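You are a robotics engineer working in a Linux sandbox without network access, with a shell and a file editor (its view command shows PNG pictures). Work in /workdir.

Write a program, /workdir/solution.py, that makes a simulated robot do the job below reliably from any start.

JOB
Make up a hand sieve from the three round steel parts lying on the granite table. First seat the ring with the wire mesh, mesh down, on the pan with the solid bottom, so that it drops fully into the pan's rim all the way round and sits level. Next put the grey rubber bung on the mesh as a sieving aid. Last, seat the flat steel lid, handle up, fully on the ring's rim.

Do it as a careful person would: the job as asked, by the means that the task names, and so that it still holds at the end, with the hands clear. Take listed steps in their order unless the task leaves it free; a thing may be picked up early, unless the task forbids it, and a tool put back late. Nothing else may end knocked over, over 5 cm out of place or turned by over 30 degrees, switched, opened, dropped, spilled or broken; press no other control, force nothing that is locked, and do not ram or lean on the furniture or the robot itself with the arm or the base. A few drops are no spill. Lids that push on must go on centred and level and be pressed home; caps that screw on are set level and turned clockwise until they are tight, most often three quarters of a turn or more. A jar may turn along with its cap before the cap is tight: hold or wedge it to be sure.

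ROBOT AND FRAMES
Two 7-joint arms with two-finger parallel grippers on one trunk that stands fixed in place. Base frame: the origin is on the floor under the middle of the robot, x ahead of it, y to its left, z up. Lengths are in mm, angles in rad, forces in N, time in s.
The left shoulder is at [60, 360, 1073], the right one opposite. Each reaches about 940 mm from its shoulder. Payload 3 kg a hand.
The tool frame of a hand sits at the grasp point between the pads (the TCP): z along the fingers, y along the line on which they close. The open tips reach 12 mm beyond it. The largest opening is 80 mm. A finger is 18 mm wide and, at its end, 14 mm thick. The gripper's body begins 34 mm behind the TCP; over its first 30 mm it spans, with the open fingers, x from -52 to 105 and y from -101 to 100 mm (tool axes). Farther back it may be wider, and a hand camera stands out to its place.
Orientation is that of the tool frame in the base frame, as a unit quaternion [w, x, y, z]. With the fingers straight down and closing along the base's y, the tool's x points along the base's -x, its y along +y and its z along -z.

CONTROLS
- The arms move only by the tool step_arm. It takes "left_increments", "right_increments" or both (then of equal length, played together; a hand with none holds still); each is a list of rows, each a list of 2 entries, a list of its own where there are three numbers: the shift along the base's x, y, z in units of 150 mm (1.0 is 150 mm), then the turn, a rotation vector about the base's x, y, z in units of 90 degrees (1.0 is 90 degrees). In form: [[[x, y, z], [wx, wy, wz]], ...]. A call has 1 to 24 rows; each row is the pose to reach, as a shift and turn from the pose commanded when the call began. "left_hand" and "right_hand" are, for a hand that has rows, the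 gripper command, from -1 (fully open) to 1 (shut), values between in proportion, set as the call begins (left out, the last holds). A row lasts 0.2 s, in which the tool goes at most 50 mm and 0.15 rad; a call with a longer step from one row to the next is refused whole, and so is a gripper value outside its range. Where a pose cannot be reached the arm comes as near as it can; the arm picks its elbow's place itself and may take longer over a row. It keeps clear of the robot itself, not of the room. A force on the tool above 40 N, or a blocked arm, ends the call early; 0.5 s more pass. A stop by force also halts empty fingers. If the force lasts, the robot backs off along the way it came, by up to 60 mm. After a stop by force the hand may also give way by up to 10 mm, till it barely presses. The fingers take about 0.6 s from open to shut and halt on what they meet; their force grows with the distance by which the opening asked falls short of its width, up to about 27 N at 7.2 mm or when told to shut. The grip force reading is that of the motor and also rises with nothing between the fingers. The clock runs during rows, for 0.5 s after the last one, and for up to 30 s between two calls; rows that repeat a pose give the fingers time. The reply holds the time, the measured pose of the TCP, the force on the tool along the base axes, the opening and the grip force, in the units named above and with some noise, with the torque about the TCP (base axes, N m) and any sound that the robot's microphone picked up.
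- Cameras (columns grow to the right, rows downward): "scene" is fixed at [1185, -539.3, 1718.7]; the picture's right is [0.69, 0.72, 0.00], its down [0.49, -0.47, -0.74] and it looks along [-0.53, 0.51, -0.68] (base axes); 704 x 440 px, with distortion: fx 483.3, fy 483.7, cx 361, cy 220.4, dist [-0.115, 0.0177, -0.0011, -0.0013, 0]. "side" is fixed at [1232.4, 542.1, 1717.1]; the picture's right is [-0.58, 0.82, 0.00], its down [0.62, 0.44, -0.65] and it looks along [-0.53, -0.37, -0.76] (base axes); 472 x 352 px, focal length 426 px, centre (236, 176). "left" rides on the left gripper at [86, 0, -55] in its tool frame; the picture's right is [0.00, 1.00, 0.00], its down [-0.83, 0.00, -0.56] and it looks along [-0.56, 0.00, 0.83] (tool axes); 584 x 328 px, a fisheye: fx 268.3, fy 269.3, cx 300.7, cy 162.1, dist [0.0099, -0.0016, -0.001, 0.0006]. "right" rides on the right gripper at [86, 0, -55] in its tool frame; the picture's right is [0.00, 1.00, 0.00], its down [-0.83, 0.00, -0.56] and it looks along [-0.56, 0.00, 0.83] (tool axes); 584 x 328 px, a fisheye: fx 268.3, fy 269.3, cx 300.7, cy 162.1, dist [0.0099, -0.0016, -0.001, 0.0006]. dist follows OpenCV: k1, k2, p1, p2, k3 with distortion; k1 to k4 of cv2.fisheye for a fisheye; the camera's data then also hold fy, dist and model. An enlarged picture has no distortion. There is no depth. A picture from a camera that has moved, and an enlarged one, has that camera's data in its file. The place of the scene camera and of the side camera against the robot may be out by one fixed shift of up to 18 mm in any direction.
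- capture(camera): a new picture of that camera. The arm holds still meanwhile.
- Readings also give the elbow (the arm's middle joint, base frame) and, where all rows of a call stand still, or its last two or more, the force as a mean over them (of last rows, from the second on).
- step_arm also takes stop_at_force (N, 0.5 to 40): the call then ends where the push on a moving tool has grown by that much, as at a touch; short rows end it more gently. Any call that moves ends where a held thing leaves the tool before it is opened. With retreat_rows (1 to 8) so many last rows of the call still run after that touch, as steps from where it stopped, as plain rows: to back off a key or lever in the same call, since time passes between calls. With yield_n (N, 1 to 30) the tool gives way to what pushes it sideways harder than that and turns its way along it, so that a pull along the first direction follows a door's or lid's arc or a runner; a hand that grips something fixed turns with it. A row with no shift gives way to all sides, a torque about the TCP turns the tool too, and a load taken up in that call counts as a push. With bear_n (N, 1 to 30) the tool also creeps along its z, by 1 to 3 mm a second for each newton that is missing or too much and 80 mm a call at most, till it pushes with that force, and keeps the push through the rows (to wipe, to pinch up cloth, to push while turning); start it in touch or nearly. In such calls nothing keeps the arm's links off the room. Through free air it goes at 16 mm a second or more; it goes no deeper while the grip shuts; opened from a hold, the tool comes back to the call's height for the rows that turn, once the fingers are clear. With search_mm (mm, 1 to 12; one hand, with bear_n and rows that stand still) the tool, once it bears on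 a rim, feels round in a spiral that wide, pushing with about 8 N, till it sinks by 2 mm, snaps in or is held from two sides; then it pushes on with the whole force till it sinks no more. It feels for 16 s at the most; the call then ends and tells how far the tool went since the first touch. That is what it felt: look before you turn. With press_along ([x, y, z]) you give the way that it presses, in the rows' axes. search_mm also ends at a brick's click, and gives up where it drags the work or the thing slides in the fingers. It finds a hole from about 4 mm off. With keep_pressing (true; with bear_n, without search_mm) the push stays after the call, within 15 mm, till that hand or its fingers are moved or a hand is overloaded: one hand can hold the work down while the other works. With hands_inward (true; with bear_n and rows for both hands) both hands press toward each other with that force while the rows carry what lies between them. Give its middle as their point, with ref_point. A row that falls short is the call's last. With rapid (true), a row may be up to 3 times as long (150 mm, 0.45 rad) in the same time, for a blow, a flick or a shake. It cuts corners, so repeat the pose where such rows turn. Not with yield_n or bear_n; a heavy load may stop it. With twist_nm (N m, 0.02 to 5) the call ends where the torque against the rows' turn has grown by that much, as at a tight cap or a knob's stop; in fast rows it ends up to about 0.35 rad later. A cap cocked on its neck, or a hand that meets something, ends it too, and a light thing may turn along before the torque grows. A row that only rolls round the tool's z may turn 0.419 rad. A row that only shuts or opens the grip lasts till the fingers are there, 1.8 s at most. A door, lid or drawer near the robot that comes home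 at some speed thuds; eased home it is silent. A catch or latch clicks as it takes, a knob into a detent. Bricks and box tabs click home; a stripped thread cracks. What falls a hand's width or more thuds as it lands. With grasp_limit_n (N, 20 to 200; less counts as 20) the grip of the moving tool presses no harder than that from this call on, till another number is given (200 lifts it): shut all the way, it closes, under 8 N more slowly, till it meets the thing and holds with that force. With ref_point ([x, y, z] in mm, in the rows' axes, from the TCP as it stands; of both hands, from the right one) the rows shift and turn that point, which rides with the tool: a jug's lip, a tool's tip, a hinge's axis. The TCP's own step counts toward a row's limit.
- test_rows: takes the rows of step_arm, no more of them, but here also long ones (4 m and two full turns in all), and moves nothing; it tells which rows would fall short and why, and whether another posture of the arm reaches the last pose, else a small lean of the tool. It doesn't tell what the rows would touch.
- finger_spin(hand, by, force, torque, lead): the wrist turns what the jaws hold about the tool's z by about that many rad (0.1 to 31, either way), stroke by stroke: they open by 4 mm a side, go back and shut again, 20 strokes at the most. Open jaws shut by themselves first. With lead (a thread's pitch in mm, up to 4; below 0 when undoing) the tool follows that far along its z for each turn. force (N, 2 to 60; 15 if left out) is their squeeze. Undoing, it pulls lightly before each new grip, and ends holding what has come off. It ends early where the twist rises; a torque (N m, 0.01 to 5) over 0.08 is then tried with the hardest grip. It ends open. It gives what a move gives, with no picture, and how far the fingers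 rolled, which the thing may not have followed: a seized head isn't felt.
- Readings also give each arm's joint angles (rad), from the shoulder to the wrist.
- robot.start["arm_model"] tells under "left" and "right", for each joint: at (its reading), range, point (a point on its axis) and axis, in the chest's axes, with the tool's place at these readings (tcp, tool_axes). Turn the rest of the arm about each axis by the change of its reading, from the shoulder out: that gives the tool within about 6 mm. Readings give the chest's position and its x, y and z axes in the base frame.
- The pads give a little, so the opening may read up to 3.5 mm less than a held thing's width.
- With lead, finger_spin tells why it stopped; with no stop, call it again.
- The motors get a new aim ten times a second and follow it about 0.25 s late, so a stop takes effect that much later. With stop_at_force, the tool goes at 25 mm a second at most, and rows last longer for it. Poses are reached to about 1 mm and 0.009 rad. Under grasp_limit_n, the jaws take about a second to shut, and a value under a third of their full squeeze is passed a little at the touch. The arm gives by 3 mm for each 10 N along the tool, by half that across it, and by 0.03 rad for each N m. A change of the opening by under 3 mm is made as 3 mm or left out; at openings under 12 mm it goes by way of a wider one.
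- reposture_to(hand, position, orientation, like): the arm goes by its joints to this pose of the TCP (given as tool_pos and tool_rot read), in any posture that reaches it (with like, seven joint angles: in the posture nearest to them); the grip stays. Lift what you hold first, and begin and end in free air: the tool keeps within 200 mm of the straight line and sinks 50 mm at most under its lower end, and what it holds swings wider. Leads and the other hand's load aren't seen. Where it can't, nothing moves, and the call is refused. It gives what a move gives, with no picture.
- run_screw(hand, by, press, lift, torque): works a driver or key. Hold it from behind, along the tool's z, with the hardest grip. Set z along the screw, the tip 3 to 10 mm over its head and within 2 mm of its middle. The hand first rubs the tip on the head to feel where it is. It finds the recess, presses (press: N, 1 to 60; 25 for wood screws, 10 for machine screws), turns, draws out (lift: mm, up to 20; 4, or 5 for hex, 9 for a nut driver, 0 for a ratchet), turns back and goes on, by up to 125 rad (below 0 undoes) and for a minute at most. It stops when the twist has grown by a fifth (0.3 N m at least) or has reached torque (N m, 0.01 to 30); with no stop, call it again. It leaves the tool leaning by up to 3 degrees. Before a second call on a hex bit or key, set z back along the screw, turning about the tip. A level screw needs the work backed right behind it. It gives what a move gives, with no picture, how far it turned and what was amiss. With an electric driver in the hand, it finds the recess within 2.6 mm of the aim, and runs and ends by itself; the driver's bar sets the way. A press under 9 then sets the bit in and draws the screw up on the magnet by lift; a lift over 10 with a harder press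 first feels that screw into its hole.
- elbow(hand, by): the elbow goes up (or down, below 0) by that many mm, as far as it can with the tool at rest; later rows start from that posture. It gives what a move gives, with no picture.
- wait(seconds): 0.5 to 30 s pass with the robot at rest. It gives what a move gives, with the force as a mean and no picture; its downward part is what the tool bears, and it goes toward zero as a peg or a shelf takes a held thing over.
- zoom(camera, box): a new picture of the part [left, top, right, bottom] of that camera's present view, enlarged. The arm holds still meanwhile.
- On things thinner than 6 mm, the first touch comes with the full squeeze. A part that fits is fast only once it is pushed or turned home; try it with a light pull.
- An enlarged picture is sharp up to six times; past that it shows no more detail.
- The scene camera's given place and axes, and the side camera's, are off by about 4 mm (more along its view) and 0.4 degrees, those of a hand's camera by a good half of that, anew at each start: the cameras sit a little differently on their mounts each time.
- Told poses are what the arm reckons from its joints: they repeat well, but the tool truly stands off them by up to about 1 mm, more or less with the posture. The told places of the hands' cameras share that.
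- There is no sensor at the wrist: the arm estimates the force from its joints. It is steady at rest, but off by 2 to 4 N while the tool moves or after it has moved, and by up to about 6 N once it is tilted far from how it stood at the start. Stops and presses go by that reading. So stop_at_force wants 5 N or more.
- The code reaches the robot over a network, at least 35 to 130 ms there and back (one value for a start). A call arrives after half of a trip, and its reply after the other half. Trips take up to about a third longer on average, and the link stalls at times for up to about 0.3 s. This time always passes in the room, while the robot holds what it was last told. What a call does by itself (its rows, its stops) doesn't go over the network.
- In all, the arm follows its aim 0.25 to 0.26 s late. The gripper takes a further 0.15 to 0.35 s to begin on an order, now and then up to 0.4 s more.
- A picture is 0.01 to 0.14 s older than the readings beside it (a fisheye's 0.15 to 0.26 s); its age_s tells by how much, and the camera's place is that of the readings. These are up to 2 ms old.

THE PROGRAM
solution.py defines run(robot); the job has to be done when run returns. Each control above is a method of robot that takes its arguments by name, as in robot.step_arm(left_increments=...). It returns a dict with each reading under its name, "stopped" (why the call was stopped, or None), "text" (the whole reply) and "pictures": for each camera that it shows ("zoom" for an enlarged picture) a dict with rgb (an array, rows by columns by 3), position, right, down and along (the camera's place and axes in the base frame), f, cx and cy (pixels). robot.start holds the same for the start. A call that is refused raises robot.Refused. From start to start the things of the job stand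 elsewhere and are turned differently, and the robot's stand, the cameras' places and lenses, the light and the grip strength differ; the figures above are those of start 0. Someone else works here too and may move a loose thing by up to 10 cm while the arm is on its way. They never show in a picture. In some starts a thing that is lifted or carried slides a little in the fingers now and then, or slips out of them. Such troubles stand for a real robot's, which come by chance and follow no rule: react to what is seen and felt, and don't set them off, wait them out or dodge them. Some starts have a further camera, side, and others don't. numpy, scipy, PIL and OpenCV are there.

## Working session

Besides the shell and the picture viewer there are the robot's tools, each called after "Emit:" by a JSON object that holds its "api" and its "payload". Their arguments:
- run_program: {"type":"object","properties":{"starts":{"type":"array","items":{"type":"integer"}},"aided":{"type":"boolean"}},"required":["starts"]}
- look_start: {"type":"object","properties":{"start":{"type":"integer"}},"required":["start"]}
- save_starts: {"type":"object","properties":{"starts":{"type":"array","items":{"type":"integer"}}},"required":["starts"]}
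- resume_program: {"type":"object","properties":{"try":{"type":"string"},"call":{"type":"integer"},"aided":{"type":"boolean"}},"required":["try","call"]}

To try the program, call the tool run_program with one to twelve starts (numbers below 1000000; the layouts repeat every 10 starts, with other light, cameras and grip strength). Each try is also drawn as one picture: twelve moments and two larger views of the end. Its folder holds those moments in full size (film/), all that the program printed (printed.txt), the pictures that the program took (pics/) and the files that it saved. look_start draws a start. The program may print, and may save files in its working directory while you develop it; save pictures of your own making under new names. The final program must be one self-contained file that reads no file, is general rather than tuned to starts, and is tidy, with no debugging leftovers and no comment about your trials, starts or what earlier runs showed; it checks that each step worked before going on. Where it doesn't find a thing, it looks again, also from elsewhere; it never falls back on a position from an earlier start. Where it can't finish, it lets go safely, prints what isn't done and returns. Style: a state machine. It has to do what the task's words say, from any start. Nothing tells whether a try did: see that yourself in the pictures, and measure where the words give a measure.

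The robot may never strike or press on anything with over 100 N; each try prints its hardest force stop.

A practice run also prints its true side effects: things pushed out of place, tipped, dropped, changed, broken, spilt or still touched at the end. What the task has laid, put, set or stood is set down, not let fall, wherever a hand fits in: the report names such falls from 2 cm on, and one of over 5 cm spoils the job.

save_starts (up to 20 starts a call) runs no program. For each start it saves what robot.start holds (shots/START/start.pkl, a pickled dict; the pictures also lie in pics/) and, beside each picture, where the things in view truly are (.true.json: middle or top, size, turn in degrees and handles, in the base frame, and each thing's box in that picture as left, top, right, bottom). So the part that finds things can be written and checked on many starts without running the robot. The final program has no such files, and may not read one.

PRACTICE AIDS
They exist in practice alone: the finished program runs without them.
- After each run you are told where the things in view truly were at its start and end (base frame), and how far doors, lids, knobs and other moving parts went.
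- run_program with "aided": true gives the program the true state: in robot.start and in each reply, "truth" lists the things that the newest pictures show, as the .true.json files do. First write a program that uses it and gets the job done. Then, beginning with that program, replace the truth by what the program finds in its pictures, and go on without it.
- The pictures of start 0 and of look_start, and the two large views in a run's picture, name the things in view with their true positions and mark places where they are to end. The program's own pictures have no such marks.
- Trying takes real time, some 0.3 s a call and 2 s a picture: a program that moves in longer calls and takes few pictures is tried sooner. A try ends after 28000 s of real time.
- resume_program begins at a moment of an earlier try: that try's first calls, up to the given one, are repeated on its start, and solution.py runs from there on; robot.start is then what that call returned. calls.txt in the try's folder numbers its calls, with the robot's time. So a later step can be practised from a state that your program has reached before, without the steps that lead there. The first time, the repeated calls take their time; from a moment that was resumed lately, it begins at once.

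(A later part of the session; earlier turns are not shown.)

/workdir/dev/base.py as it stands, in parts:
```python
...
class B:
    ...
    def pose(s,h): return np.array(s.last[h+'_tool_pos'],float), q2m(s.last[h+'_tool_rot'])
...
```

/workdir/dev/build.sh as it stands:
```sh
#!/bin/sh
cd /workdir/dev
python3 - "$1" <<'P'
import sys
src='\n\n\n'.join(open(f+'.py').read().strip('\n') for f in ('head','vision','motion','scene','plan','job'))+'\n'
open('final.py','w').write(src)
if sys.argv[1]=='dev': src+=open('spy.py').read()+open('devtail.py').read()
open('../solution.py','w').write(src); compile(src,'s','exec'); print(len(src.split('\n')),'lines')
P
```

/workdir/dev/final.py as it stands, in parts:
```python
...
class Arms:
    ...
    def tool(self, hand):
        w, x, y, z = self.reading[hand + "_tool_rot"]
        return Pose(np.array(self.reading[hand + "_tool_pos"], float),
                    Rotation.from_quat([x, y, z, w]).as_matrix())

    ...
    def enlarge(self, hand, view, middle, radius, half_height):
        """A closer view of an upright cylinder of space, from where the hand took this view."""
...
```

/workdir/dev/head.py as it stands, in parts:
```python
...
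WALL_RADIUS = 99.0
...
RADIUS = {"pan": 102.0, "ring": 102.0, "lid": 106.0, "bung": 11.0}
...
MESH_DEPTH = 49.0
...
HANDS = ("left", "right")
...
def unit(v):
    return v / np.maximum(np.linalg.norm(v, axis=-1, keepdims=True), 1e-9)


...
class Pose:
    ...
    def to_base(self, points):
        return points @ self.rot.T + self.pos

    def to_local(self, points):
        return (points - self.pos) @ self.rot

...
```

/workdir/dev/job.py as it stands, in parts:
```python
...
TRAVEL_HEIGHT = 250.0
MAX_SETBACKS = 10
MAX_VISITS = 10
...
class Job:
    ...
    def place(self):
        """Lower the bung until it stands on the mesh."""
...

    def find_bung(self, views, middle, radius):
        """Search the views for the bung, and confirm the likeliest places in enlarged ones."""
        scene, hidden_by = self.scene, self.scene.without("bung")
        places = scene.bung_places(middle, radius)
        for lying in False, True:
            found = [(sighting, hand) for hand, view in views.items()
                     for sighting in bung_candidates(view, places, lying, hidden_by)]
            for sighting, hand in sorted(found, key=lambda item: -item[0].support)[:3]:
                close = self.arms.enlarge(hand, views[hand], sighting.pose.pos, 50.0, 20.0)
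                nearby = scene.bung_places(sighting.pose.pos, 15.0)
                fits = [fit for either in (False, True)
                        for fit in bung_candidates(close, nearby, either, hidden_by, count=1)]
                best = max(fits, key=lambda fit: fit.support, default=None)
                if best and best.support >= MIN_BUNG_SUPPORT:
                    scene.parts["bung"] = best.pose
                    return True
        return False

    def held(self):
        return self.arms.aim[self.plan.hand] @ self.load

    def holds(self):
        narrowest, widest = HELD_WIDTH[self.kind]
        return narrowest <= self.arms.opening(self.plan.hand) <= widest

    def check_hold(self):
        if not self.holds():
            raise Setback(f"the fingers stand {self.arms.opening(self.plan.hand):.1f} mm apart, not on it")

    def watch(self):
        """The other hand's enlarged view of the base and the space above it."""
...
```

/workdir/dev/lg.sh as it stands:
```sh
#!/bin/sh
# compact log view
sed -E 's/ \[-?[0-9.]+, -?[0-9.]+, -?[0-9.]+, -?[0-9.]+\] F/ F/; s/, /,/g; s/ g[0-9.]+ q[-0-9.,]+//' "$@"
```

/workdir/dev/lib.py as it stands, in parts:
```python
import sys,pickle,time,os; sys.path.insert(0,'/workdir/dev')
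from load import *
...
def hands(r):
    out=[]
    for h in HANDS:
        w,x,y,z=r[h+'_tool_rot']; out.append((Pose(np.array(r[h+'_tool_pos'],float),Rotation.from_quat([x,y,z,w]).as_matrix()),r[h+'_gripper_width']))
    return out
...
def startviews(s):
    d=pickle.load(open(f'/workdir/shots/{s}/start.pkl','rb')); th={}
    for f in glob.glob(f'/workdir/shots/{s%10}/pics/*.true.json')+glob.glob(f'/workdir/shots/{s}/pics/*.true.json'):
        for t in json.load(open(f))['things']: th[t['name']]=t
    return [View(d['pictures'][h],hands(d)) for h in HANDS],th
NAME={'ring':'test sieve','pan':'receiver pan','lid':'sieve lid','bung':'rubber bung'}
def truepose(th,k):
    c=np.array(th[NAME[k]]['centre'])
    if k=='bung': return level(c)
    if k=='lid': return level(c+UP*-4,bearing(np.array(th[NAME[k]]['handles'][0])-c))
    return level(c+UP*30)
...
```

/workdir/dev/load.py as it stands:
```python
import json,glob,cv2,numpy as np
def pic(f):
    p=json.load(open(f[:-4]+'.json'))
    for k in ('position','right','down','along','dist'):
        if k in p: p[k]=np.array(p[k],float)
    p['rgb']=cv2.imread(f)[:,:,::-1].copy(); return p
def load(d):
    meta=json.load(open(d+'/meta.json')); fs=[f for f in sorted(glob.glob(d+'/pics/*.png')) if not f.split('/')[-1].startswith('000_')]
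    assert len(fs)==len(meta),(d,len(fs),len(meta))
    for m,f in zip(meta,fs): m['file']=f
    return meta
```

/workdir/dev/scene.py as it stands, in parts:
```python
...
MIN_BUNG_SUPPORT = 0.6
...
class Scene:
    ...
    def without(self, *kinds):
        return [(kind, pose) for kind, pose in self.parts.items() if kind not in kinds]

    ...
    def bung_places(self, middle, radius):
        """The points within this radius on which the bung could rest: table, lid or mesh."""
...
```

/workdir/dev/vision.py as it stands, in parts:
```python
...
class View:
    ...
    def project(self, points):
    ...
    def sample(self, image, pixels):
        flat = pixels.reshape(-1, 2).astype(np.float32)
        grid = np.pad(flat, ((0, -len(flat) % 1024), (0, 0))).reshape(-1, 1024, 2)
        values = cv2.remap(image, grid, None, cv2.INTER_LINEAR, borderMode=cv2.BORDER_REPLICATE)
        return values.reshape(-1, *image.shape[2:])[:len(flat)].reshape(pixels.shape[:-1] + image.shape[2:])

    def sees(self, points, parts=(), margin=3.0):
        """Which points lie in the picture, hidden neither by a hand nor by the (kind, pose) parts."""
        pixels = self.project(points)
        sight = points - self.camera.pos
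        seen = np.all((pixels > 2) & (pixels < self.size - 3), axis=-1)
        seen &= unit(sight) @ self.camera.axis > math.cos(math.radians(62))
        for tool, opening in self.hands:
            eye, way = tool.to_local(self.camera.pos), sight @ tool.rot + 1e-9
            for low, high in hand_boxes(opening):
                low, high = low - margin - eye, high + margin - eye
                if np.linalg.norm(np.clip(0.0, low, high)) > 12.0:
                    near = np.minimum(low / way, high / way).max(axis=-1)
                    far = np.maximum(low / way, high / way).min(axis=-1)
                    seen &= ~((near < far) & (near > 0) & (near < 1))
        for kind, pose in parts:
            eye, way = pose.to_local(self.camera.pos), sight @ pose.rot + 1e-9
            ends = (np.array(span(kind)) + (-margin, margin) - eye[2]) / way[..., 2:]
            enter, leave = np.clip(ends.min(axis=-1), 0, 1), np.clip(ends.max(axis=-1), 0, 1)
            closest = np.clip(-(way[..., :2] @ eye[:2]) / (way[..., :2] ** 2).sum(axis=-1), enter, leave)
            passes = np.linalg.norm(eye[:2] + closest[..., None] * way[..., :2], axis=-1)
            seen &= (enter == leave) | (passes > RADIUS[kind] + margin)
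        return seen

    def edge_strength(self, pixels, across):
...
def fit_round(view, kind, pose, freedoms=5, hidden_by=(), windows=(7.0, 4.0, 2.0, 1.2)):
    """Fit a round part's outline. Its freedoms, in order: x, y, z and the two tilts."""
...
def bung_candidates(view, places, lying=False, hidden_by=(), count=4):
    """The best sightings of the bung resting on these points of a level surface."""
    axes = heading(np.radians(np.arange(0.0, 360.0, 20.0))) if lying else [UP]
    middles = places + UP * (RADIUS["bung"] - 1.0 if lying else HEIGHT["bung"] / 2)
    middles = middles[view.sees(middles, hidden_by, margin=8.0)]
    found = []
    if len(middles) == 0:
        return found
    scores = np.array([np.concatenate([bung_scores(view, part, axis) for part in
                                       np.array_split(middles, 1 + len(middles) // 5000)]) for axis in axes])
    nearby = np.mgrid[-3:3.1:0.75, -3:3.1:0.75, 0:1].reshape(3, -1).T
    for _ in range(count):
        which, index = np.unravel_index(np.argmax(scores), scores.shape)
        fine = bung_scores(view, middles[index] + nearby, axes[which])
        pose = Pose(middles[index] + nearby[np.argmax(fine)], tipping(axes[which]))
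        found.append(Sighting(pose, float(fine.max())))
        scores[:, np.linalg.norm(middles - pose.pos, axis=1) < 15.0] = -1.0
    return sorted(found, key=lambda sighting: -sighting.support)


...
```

View /workdir/v/c.png

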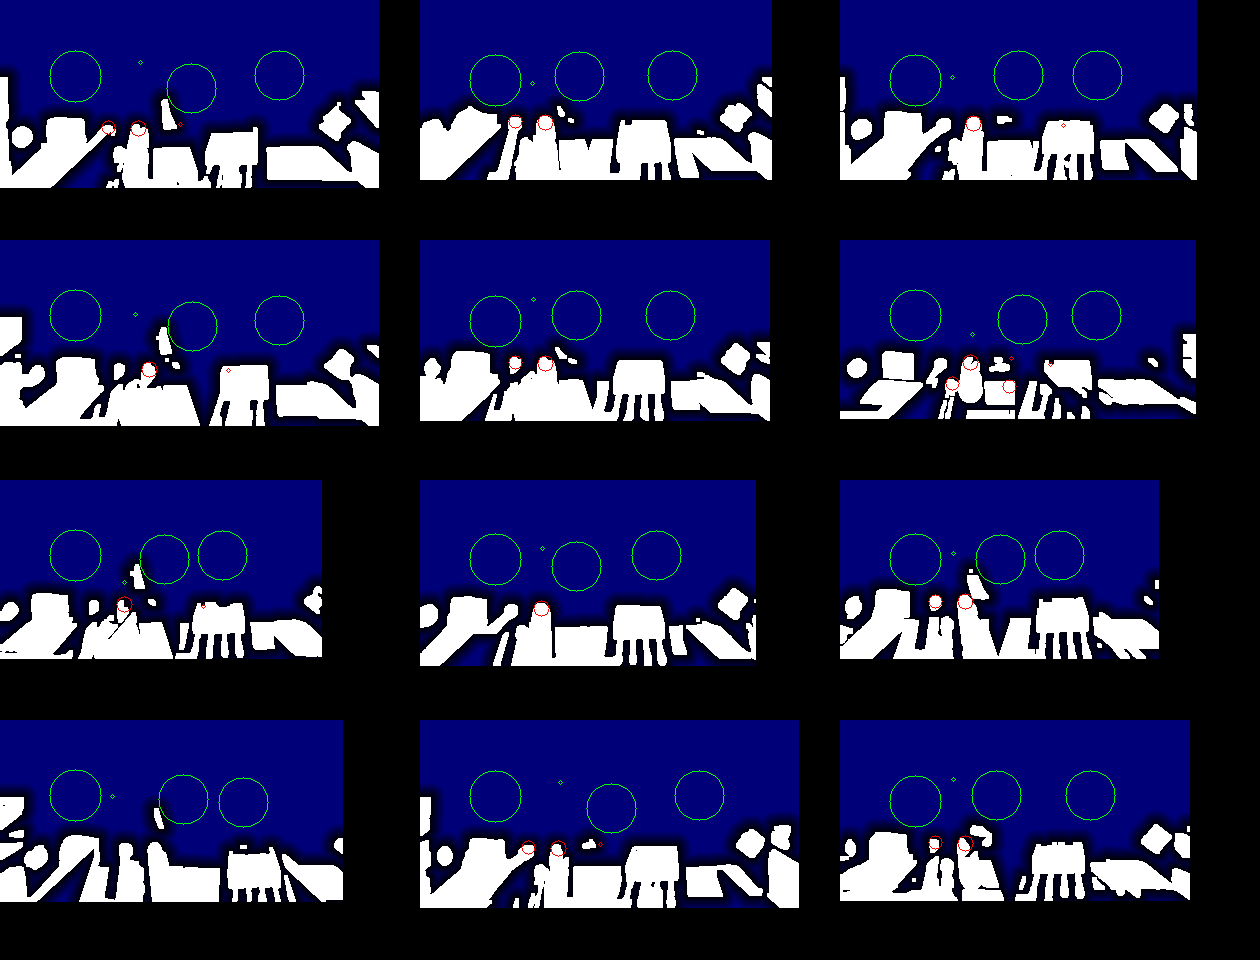

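```bash
cd /workdir; cat > dev/pics.py <<'E'
# pics.py out.png cols width run:idx,idx ... 
import sys,os,glob; sys.path.insert(0,'/workdir/dev')
from load import *
out='/workdir/v/'+sys.argv[1]; cols=int(sys.argv[2]); W=int(sys.argv[3])
if os.path.exists(out): os.remove(out)
ims=[]
for a in sys.argv[4:]:
    r,ix=a.split(':'); M=load(glob.glob(f'/workdir/runs/{int(r):03d}_*')[0])
    for i in ix.split(','):
        m=M[int(i)]; im=cv2.imread(m['file']); h=int(im.shape[0]*W/im.shape[1]); im=cv2.resize(im,(W,h),interpolation=cv2.INTER_AREA if W<im.shape[1] else cv2.INTER_CUBIC)
        cv2.putText(im,f"{r}:{i} {m['tag']}",(3,14),0,0.45,(0,255,255),1); ims.append(im)
rows=[]
for k in range(0,len(ims),cols):
    row=ims[k:k+cols]; H=max(i.shape[0] for i in row); row=[cv2.copyMakeBorder(i,0,H-i.shape[0],0,0,0) for i in row]
    while len(row)<cols: row.append(np.zeros_like(row[0]))
    rows.append(np.hstack(row))
cv2.imwrite(out,np.vstack(rows))
E
head -8 runs/009_start4/calls.txt | cut -c1-150; python3 dev/pics.py d.png 4 400 9:2,12,24,22,14,15,4,11
```

```text
1 2.2 s step_arm
2 2.2 s capture
3 2.3 s capture
4 4.6 s zoom
5 9.3 s step_arm
6 9.3 s capture
7 11.1 s step_arm
8 13.3 s step_arm
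```

View /workdir/v/d.png

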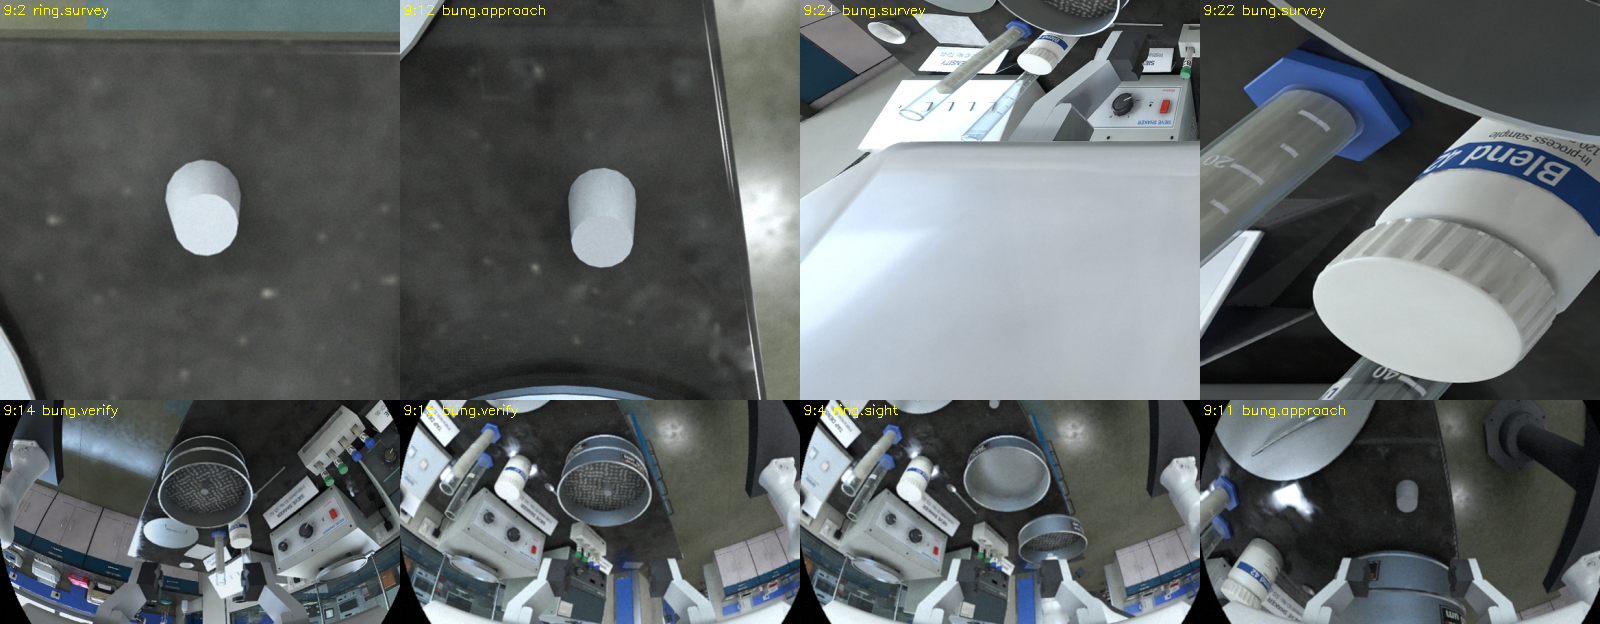

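```bash
cd /workdir/dev; python3 - <<'E'
v=open('vision.py').read()
old=v[v.index("            passes = np.linalg.norm(eye[:2] + closest"):v.index("        return seen\n")]
new='''            passing, entering, leaving = (np.linalg.norm(eye[:2] + share[..., None] * way[..., :2], axis=-1)
                                          for share in (closest, enter, leave))
            in_bowl = ((kind in ("pan", "ring")) & (np.maximum(entering, leaving) < WALL_RADIUS - margin)
                       & (eye[2] + way[..., 2] > -MESH_DEPTH))
            seen &= (enter == leave) | (passing > RADIUS[kind] + margin) | in_bowl
'''
v=v.replace(old,new)
v=v.replace('''    middles = middles[view.sees(middles, hidden_by, margin=8.0)]
''','''    central = unit(middles - view.camera.pos) @ view.camera.axis > math.cos(math.radians(52.0))
    middles = middles[central & view.sees(middles, hidden_by, margin=6.0)]
''')
open('vision.py','w').write(v)
j=open('job.py').read()
old=j[j.index('    def find_bung('):j.index('    def held(self)')]
new='''    def find_bung(self, views, middle, radius):
        """Search the views for the bung: where it was last, then standing, then lying anywhere."""
        scene = self.scene
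        if "bung" in scene.parts and any(self.confirm_bung(hand, view, scene.parts["bung"].pos)
                                         for hand, view in views.items()):
            return True
        places = scene.bung_places(middle, radius)
        for lying in False, True:
            found = [(sighting, hand) for hand, view in views.items()
                     for sighting in bung_candidates(view, places, lying, scene.without("bung"))]
            for sighting, hand in sorted(found, key=lambda item: -item[0].support)[:3]:
                if self.confirm_bung(hand, views[hand], sighting.pose.pos):
                    return True
        return False

    def confirm_bung(self, hand, view, place):
        """Whether an enlarged view shows the bung near this place."""
        scene = self.scene
        if not view.sees(place[None], scene.without("bung"))[0]:
            return False
        close, nearby = self.arms.enlarge(hand, view, place, 50.0, 20.0), scene.bung_places(place, 20.0)
        fits = [fit for lying in (False, True)
                for fit in bung_candidates(close, nearby, lying, scene.without("bung"), count=1)]
        best = max(fits, key=lambda fit: fit.support, default=None)
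        if best is None or best.support < MIN_BUNG_SUPPORT:
            return False
        scene.parts["bung"] = best.pose
        return True

'''
j=j.replace(old,new).replace('MAX_SETBACKS = 10','MAX_SETBACKS = 3')
open('job.py','w').write(j)
E
./build.sh dev
```

```text
1322 lines
```

Emit:
{"api": "run_program", "payload": {"starts": [0], "aided": true}}

```text
start 0: the program ran to its end; ended at 182 s after 129 calls; force stops 0; side effects: none; picture: runs/010_start0/film.png
truly, at the start (base frame, mm): test sieve middle [724.0, 441.0, 900.0], turned 1.0 degrees; pan sieve rim top [777.0, 91.0, 922.0], turned 143.0 degrees; rubber bung middle [673.0, -115.0, 883.0], turned -97.0 degrees; sieve lid middle [728.0, -375.0, 886.0], turned -168.0 degrees; 850 micron sieve rim top [724.0, 441.0, 922.0], turned -83.0 degrees; receiver pan middle [777.0, 91.0, 900.0], turned 163.0 degrees; screw cap middle [938.0, -120.0, 965.0], turned -97.0 degrees; sample jar middle [938.0, -120.0, 920.0], turned -97.0 degrees; measuring cylinder middle [935.0, -240.0, 970.0], turned -86.0 degrees; lab spoon middle [920.0, 45.0, 872.0], turned -92.0 degrees
truly, at the end (base frame, mm): test sieve middle [777.0, 91.0, 952.0], turned -26.0 degrees; pan sieve rim top [777.0, 91.0, 922.0], turned 143.0 degrees; rubber bung middle [741.0, 84.0, 947.0], turned -97.0 degrees; sieve lid middle [728.0, -375.0, 886.0], turned -168.0 degrees; 850 micron sieve rim top [777.0, 91.0, 974.0], turned -110.0 degrees; receiver pan middle [777.0, 91.0, 900.0], turned 163.0 degrees; measuring cylinder middle [935.0, -240.0, 970.0], turned -86.0 degrees; screw cap middle [938.0, -120.0, 965.0], turned -97.0 degrees; centrifuge tube middle [945.0, 239.0, 934.0], turned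 -92.0 degrees; centrifuge tube middle [945.0, 197.0, 934.0], turned -87.0 degrees; centrifuge tube middle [945.0, 281.0, 934.0], turned -98.0 degrees; centrifuge tube middle [945.0, 323.0, 934.0], turned -93.0 degrees; tube rack middle [945.0, 260.0, 900.0], turned -90.0 degrees; sample jar middle [938.0, -120.0, 920.0], turned -97.0 degrees
truly, parts that move: blue pedestal top drawer slides from 0 (shut) to 400 (open) mm: 0 at the start, 0 to 0 on the way, 0 at the end; centrifuge timer knob turns from 0 (shut) to 120 (open) degrees: 0 at the start, 0 to 0 on the way, 0 at the end; centrifuge start button slides from 0 (shut) to 2 (open) mm: -0 at the start, -0 to -0 on the way, -0 at the end; blue pedestal second drawer slides from 0 (shut) to 400 (open) mm: 0 at the start, 0 to 0 on the way, 0 at the end; centrifuge speed knob turns from 0 (shut) to 210 (open) degrees: 0 at the start, 0 to 0 on the way, 0 at the end; sieve shaker power switch turns from -7 (shut) to 7 (open) degrees: -7 at the start, -7 to -7 on the way, -7 at the end; sieve shaker amplitude knob turns from 0 (shut) to 180 (open) degrees: 0 at the start, 0 to 0 on the way, 0 at the end; sieve shaker timer knob turns from 0 (shut) to 240 (open) degrees: 0 at the start, 0 to 0 on the way, 0 at the end
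Setback with the bung (verify): it does not show on the mesh
Setback with the bung (survey): it is nowhere to be seen, or its base isn't
Setback with the bung (survey): it is nowhere to be seen, or its base isn't
Not done: put the bung on the mesh; seat the lid on the ring
```

```bash
cd /workdir; dev/lg.sh runs/010_start0/log.txt | cut -c1-170 | grep -v '^#.* t[0-9.]* .*w[0-9.]* *$' | sed -n 1,70p
```

```text
== ring.survey
#2 capture left pic0 ring.survey sieve[724,441,900]t0 bung[673,-115,883]t0 lid[728,-375,886]t0 pan[777,91,900]t0
#3 capture right pic1 ring.survey sieve[724,441,900]t0 bung[673,-115,883]t0 lid[728,-375,886]t0 pan[777,91,900]t0
   bung plain up 0.84[834,255,892] 0.67[669,-112,892] 0.64[997,174,892]
   bung plain up 0.87[667,-115,892] 0.54[936,-245,892] 0.51[1011,-320,892]
#4 zoom right pic2 ring.survey sieve[724,441,900]t0 bung[673,-115,883]t0 lid[728,-375,886]t0 pan[777,91,900]t0
   bung zoom up 0.86[667,-115,892]
   bung zoom lying 0.46[667,-116,889]
   scene z879.2 ring(716.6,439.5,939.2|0.0,0.0) pan(772.0,92.8,938.1|0.0,0.0) lid(720.7,-373.2,891.2|0.0,0.0) bung(667.3,-115.5,892.2|0.0,0.0)
== ring.approach
#6 capture left pic3 ring.approach sieve[724,441,900]t0 bung[673,-115,883]t0 lid[728,-375,886]t0 pan[777,91,900]t0
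   scene z878.1 ring(718.7,439.2,938.1|0.0,0.0) pan(772.0,92.8,938.1|0.0,0.0) lid(720.7,-373.2,891.2|0.0,0.0) bung(667.3,-115.5,892.2|0.0,0.0)
   plan left (669.2,524.9,918.1|0.0,0.0) (772.0,191.8,970.1|0.0,0.0) roll60,58
== ring.grasp
== ring.sight
#13 capture right pic4 ring.sight sieve[756,316,981]t0 bung[673,-115,883]t0 lid[728,-375,886]t0 pan[777,91,900]t0
#14 zoom right pic5 ring.sight sieve[756,316,981]t0 bung[673,-115,883]t0 lid[728,-375,886]t0 pan[777,91,900]t0
   scene z877.0 ring(744.7,315.1,1020.1|0.0,0.0) pan(772.8,86.3,937.0|0.0,0.0) lid(720.7,-373.2,891.2|0.0,0.0) bung(667.3,-115.5,892.2|0.0,0.0)
== ring.align
#16 zoom right pic6 ring.align sieve[783,87,980]t0 bung[673,-115,883]t0 lid[728,-375,886]t0 pan[777,91,900]t0
   measured (778.3,81.7,1017.6|0.4,-0.2) expected (772.8,86.3,1019.0|0.0,0.0) base (771.3,84.6,939.1|0.1,-0.2) off7.4 gap27.1
== ring.align
#18 zoom right pic7 ring.align sieve[777,90,967]t1 bung[673,-115,883]t0 lid[728,-375,886]t0 pan[777,91,900]t0
   measured (771.5,84.2,1004.9|-0.1,-0.1) expected (771.4,84.4,1004.1|0.1,-0.2) base (771.3,84.6,939.1|0.1,-0.2) off0.2 gap14.2
== ring.seat
#21 zoom right pic8 ring.seat sieve[777,91,952]t0 bung[673,-115,883]t0 lid[728,-375,886]t0 pan[777,91,900]t0
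   measured (771.3,84.6,990.2|0.6,0.3) expected (771.4,84.5,986.1|0.1,-0.2) base (771.3,84.6,939.1|0.1,-0.2) off0.2 gap0.4
== ring.release
== ring.verify
#25 zoom right pic9 ring.verify sieve[777,91,952]t0 bung[673,-115,883]t0 lid[728,-375,886]t0 pan[777,91,900]t0
   measured (771.3,85.0,990.0|0.4,0.0) expected (771.3,84.6,990.2|0.6,0.3) base (771.3,84.6,939.1|0.1,-0.2) off0.5 gap-0.4
   scene z877.5 ring(771.3,85.0,989.5|0.0,0.0) pan(771.3,85.0,937.5|0.0,0.0) lid(720.7,-373.2,891.2|0.0,0.0) bung(667.3,-115.5,892.2|0.0,0.0)
== bung.approach
#27 capture right pic10 bung.approach sieve[777,91,952]t0 bung[673,-115,883]t0 lid[728,-375,886]t0 pan[777,91,900]t0
#28 zoom right pic11 bung.approach sieve[777,91,952]t0 bung[673,-115,883]t0 lid[728,-375,886]t0 pan[777,91,900]t0
   bung zoom up 0.80[669,-119,891]
   bung zoom lying 0.39[668,-119,888]
   scene z877.5 ring(771.3,85.0,989.5|0.0,0.0) pan(771.3,85.0,937.5|0.0,0.0) lid(720.7,-373.2,891.2|0.0,0.0) bung(669.0,-119.0,890.5|0.0,0.0)
   plan right (669.0,-119.0,901.5|0.0,0.0) (748.5,68.9,966.7|8.5,14.7) roll-7,-17
== bung.grasp
== bung.sight
#35 capture left pic12 bung.sight sieve[777,91,952]t0 bung[759,-41,1019]t17 lid[728,-375,886]t0 pan[777,91,900]t0
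   scene z877.0 ring(773.2,97.7,989.0|0.0,0.0) pan(773.2,97.7,937.0|0.0,0.0) lid(720.7,-373.2,891.2|0.0,0.0) bung(755.1,-47.0,1025.2|-8.5,-14.7)
== bung.place
== bung.release
== bung.verify
#43 capture left pic13 bung.verify sieve[777,91,952]t0 bung[741,84,947]t0 lid[728,-375,886]t0 pan[777,91,900]t0
#44 capture right pic14 bung.verify sieve[777,91,952]t0 bung[741,84,947]t0 lid[728,-375,886]t0 pan[777,91,900]t0
#45 zoom left pic15 bung.verify sieve[777,91,952]t0 bung[741,84,947]t0 lid[728,-375,886]t0 pan[777,91,900]t0
   bung zoom up 0.18[719,78,953]
   bung zoom lying 0.24[718,72,950]
#46 zoom right pic16 bung.verify sieve[777,91,952]t0 bung[741,84,947]t0 lid[728,-375,886]t0 pan[777,91,900]t0
   bung zoom up 0.15[754,78,953]
   bung zoom lying 0.18[754,80,950]
   bung plain up 0.36[728,42,953] 0.34[784,65,953] 0.33[716,77,953]
   bung plain up 0.38[745,101,953] 0.33[794,71,953] 0.31[787,40,953]
#47 zoom right pic17 bung.verify sieve[777,91,952]t0 bung[741,84,947]t0 lid[728,-375,886]t0 pan[777,91,900]t0
   bung zoom up 0.14[747,122,953]
   bung zoom lying 0.17[749,102,950]
#48 zoom left pic18 bung.verify sieve[777,91,952]t0 bung[741,84,947]t0 lid[728,-375,886]t0 pan[777,91,900]t0
   bung zoom up 0.23[722,42,953]
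   bung zoom lying 0.33[720,39,950]
#49 zoom left pic19 bung.verify sieve[777,91,952]t0 bung[741,84,947]t0 lid[728,-375,886]t0 pan[777,91,900]t0
   bung zoom up 0.22[773,60,953]
   bung zoom lying 0.25[785,60,950]
   bung plain lying 0.40[729,39,950] 0.39[746,62,950] 0.38[800,74,950]
   bung plain lying 0.41[743,104,950] 0.39[781,38,950] 0.38[759,68,950]
#50 zoom right pic20 bung.verify sieve[777,91,952]t0 bung[741,84,947]t0 lid[728,-375,886]t0 pan[777,91,900]t0
   bung zoom up 0.14[744,102,953]
   bung zoom lying 0.18[756,114,950]
```

```bash
cd /workdir/dev; python3 - <<'E'
from lib import *
for s in range(20):
    V,th=startviews(s)
    out=[]
    for v,ks in zip(V,(('ring','pan'),('pan','lid'))):
        for k in ks:
            tp=truepose(th,k); f=fit_round(v,k,tp,3,windows=(10,7,4,2,1.2))
            out.append(f"{k} {np.linalg.norm(tp.pos-v.camera.pos)/np.linalg.norm(f.pose.pos-v.camera.pos):.3f}")
    print(s,*[th[NAME[k]]['size'] for k in ('ring','pan','lid','bung')],*out,V[0].focal.round(0),V[1].focal.round(0))
E
grep -A12 'bung.grasp' ../runs/010_start0/log.txt | ./lg.sh | cut -c1-100; grep -A5 'bung.place' ../runs/010_start0/log.txt | ./lg.sh | cut -c1-100; python3 pics.py d.png 4 400 10:15,16,5,9
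```

```text
0 [205.0, 204.0, 60.0] [205.0, 204.0, 60.0] [212.0, 212.0, 33.0] [22.0, 22.0, 26.0] ring 1.019 pan 1.013 pan 1.023 lid 1.024 [268. 269.] [268. 269.]
1 [205.0, 204.0, 60.0] [205.0, 204.0, 60.0] [212.0, 212.0, 33.0] [22.0, 22.0, 26.0] ring 1.007 pan 1.002 pan 1.007 lid 1.006 [268. 269.] [268. 269.]
2 [205.0, 204.0, 60.0] [205.0, 204.0, 60.0] [212.0, 212.0, 33.0] [22.0, 22.0, 26.0] ring 1.001 pan 0.997 pan 1.002 lid 1.008 [268. 269.] [268. 269.]
3 [205.0, 204.0, 60.0] [205.0, 204.0, 60.0] [212.0, 212.0, 33.0] [22.0, 22.0, 26.0] ring 1.014 pan 1.007 pan 0.993 lid 1.005 [268. 269.] [268. 269.]
4 [205.0, 204.0, 60.0] [205.0, 204.0, 60.0] [212.0, 212.0, 33.0] [22.0, 22.0, 26.0] ring 1.005 pan 0.999 pan 0.999 lid 1.005 [268. 269.] [268. 269.]
5 [205.0, 204.0, 60.0] [205.0, 204.0, 60.0] [212.0, 212.0, 33.0] [22.0, 22.0, 26.0] ring 1.005 pan 1.001 pan 1.016 lid 1.008 [268. 269.] [268. 269.]
6 [205.0, 204.0, 60.0] [205.0, 204.0, 60.0] [212.0, 212.0, 33.0] [22.0, 22.0, 26.0] ring 1.007 pan 1.005 pan 1.015 lid 1.021 [268. 269.] [268. 269.]
7 [205.0, 204.0, 60.0] [205.0, 204.0, 60.0] [212.0, 212.0, 33.0] [22.0, 22.0, 26.0] ring 1.004 pan 1.002 pan 1.010 lid 1.012 [268. 269.] [268. 269.]
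8 [205.0, 204.0, 60.0] [205.0, 204.0, 60.0] [212.0, 212.0, 33.0] [22.0, 22.0, 26.0] ring 1.012 pan 1.007 pan 1.004 lid 1.003 [268. 269.] [268. 269.]
9 [205.0, 204.0, 60.0] [205.0, 204.0, 60.0] [212.0, 212.0, 33.0] [22.0, 22.0, 26.0] ring 1.004 pan 1.005 pan 1.019 lid 1.018 [268. 269.] [268. 269.]
10 [205.0, 204.0, 60.0] [205.0, 204.0, 60.0] [212.0, 212.0, 33.0] [22.0, 22.0, 26.0] ring 1.018 pan 1.006 pan 0.996 lid 1.007 [268. 269.] [268. 269.]
11 [205.0, 204.0, 60.0] [205.0, 204.0, 60.0] [212.0, 212.0, 33.0] [22.0, 22.0, 26.0] ring 1.018 pan 1.009 pan 1.001 lid 1.014 [268. 269.] [268. 269.]
12 [205.0, 204.0, 60.0] [205.0, 204.0, 60.0] [212.0, 212.0, 33.0] [22.0, 22.0, 26.0] ring 1.009 pan 1.004 pan 0.998 lid 1.008 [268. 269.] [268. 269.]
13 [205.0, 204.0, 60.0] [205.0, 204.0, 60.0] [212.0, 212.0, 33.0] [22.0, 22.0, 26.0] ring 1.009 pan 1.007 pan 1.001 lid 1.006 [268. 269.] [268. 269.]
14 [205.0, 204.0, 60.0] [205.0, 204.0, 60.0] [212.0, 212.0, 33.0] [22.0, 22.0, 26.0] ring 0.996 pan 0.994 pan 1.006 lid 1.008 [268. 269.] [268. 269.]
15 [205.0, 204.0, 60.0] [205.0, 204.0, 60.0] [212.0, 212.0, 33.0] [22.0, 22.0, 26.0] ring 1.035 pan 1.021 pan 1.007 lid 1.008 [268. 269.] [268. 269.]
16 [205.0, 204.0, 60.0] [205.0, 204.0, 60.0] [212.0, 212.0, 33.0] [22.0, 22.0, 26.0] ring 1.007 pan 1.001 pan 1.010 lid 1.015 [268. 269.] [268. 269.]
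17 [205.0, 204.0, 60.0] [205.0, 204.0, 60.0] [212.0, 212.0, 33.0] [22.0, 22.0, 26.0] ring 1.016 pan 1.011 pan 0.999 lid 1.005 [268. 269.] [268. 269.]
18 [205.0, 204.0, 60.0] [205.0, 204.0, 60.0] [212.0, 212.0, 33.0] [22.0, 22.0, 26.0] ring 1.013 pan 1.008 pan 1.005 lid 1.005 [268. 269.] [268. 269.]
19 [205.0, 204.0, 60.0] [205.0, 204.0, 60.0] [212.0, 212.0, 33.0] [22.0, 22.0, 26.0] ring 1.000 pan 0.999 pan 1.009 lid 1.007 [268. 269.] [268. 269.]
== bung.grasp
#29 t48.8 right n3 [669.3,-119.1,946.7] F[-0.4,-1.2,1.7] w48.1 
#30 t51.0 right n8 [669.5,-119.0,907.7] F[0.2,-0.2,1.9] w48.1 
#31 t52.5 right n5 [669.3,-119.1,901.6] F[-0.3,-0.4,1.9] w48.1 
#32 t54.3 right n4 [669.3,-119.1,901.9] F[-0.3,-0.2,2.6] w15.7 
#33 t57.5 right n13 [668.9,-119.1,1036.5] F[0.0,1.6,0.4] w15.7 
== bung.sight
#34 t59.9 right n9 [753.5,-49.9,1035.9] F[-1.4,-0.3,-2.0] w15.7 
#35 capture left pic12 bung.sight sieve[777,91,952]t0 bung[759,-41,1019]t17 lid[728,-375,886]t0 pan[
#36 t62.6 right n9 [734.1,70.4,1035.3] F[-1.2,0.9,0.1] w15.7 
   scene z877.0 ring(773.2,97.7,989.0|0.0,0.0) pan(773.2,97.7,937.0|0.0,0.0) lid(720.7,-373.2,891.2|
== bung.place
#37 t64.0 right n4 [733.8,70.5,996.4] F[-1.7,0.8,-1.3] w15.7 
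== bung.place
#37 t64.0 right n4 [733.8,70.5,996.4] F[-1.7,0.8,-1.3] w15.7 
#38 t65.8 right n6 [733.7,70.7,972.4] F[0.1,0.7,-1.3] w15.7 
#39 t68.2 right n10 [734.0,70.8,966.2] F[1.3,-0.4,-0.7] w15.7 stopped in row 9 (right hand): the for
== bung.release
#40 t70.2 right n4 [734.0,70.8,966.2] F[1.1,-0.4,-1.6] w47.8 
```

View /workdir/v/d.png

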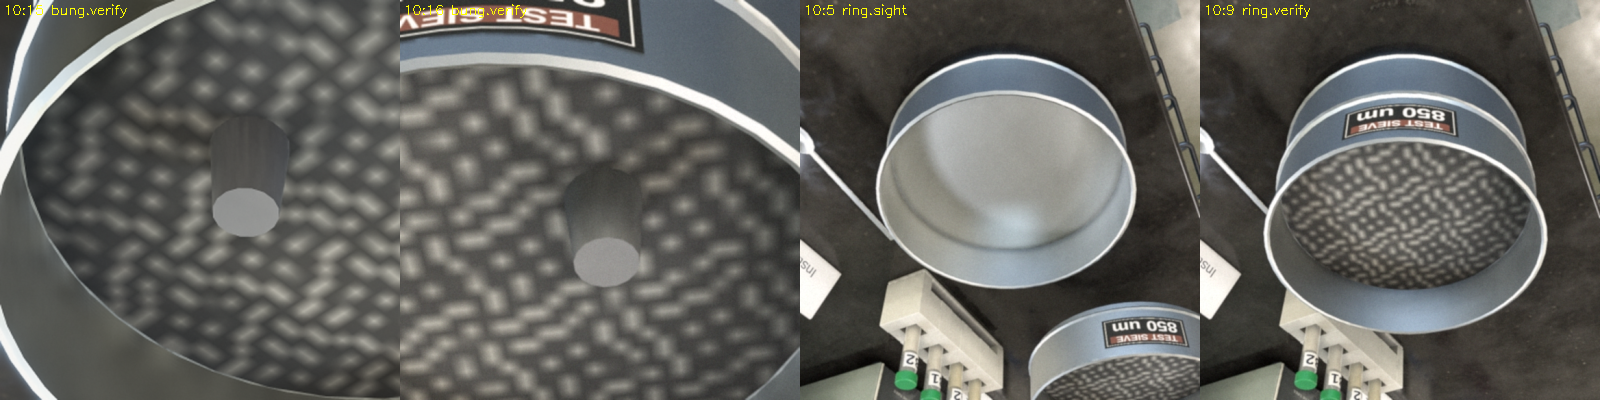

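```bash
cd /workdir/dev; python3 - <<'E'
from lib import *
ims=[]
for s,h in ((0,1),(4,1),(15,0),(14,0),(7,1),(12,0)):
    V,th=startviews(s); v=V[h]; tool=v.hands[h][0]
    im=cv2.resize(v.rgb[200:328,120:480,::-1].astype(np.uint8),None,fx=2,fy=2,interpolation=cv2.INTER_CUBIC)
    cv2.putText(im,f'{s} {HANDS[h]}',(300,14),0,0.5,(0,255,255),1)
    for p in ((9,40,12),(-9,40,12),(9,-40,12),(-9,-40,12)):
        u=v.project(tool.to_base(np.array(p,float))); cv2.circle(im,(int((u[0]-120+.5)*2),int((u[1]-200+.5)*2)),2,(0,0,255),-1)
    ims.append(im); print(s,tool.to_local(v.camera.pos).round(2),v.hands[h][1])
cv2.imwrite('/workdir/v/e.png',np.vstack([np.hstack(ims[i:i+2]) for i in (0,2,4)]))
E
```

```text
0 [ 86.41   0.2  -55.03] 80.0
4 [ 85.7  -0.4 -55. ] 80.0
15 [ 8.57e+01  3.00e-02 -5.43e+01] 80.1
14 [ 85.3  -0.1 -54. ] 80.0
7 [ 85.39  -0.57 -54.97] 80.1
12 [ 85.59  -0.34 -54.57] 80.1
```

View /workdir/v/e.png

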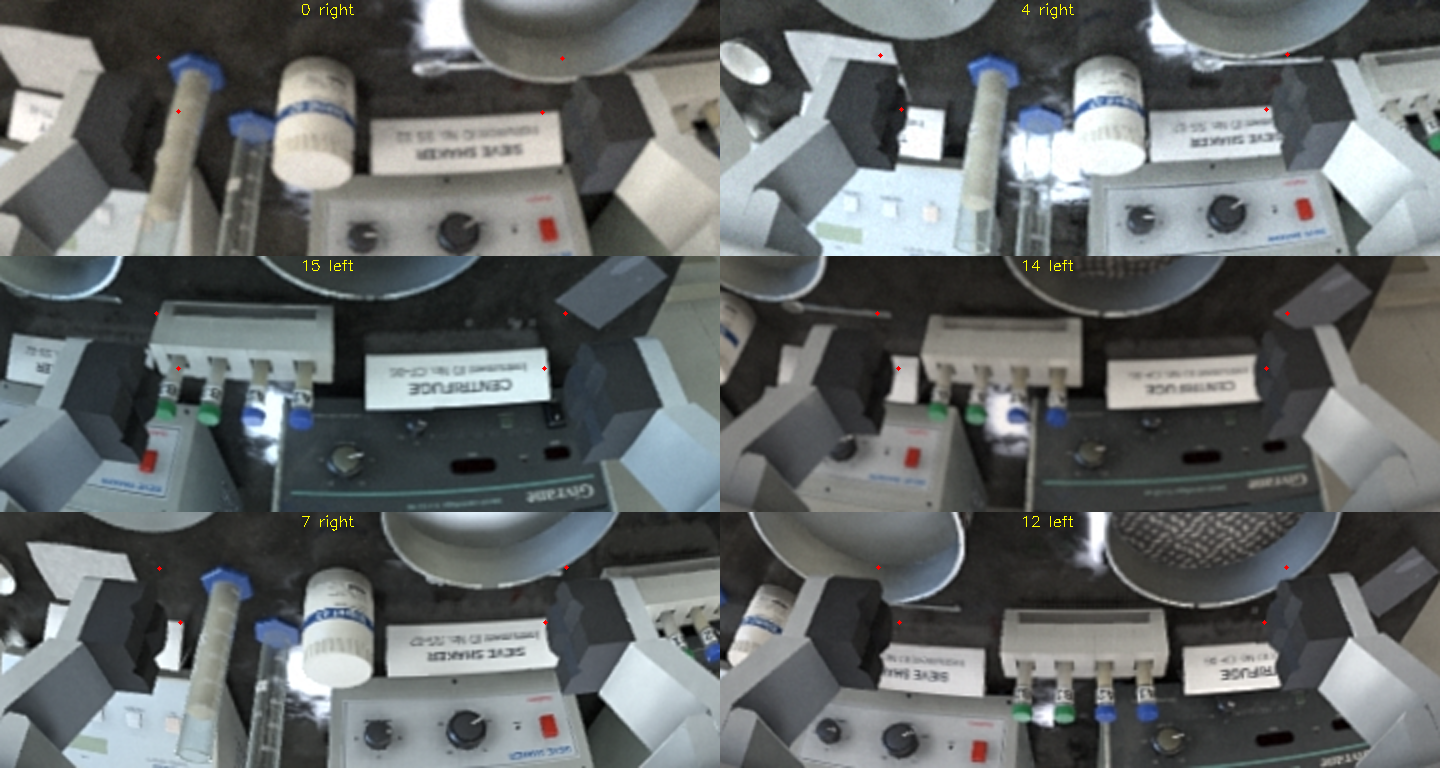

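```bash
cd /workdir/dev; python3 - <<'E'
from lib import *
ims=[]
for s,h in ((7,1),(12,0)):
    V,th=startviews(s); v=V[h]; tool=v.hands[h][0]
    # rectify on the plane x=+9 of the tool frame
    ys=np.arange(-100,100,0.2); zs=np.arange(20,-50,-0.2)
    Y,Z=np.meshgrid(ys,zs); P=np.dstack([np.full_like(Y,9.),Y,Z])
    im=v.sample(v.rgb,v.project(tool.to_base(P)))[...,::-1].clip(0,255).astype(np.uint8).copy()
    for y in range(-90,100,10):
        cv2.line(im,(int((y+100)*5),0),(int((y+100)*5),6),(0,255,255)); cv2.putText(im,str(y),(int((y+100)*5)-10,18),0,0.35,(0,255,255))
    for z in range(10,-50,-10):
        cv2.putText(im,str(z),(490,int((20-z)*5)+4),0,0.35,(0,255,255))
        for y in range(-90,100,10): cv2.circle(im,(int((y+100)*5),int((20-z)*5)),1,(0,0,255),-1)
    ims.append(im)
cv2.imwrite('/workdir/v/e.png',cv2.resize(np.vstack(ims),None,fx=1.4,fy=1.4))
E
```

```text
(no output)
```

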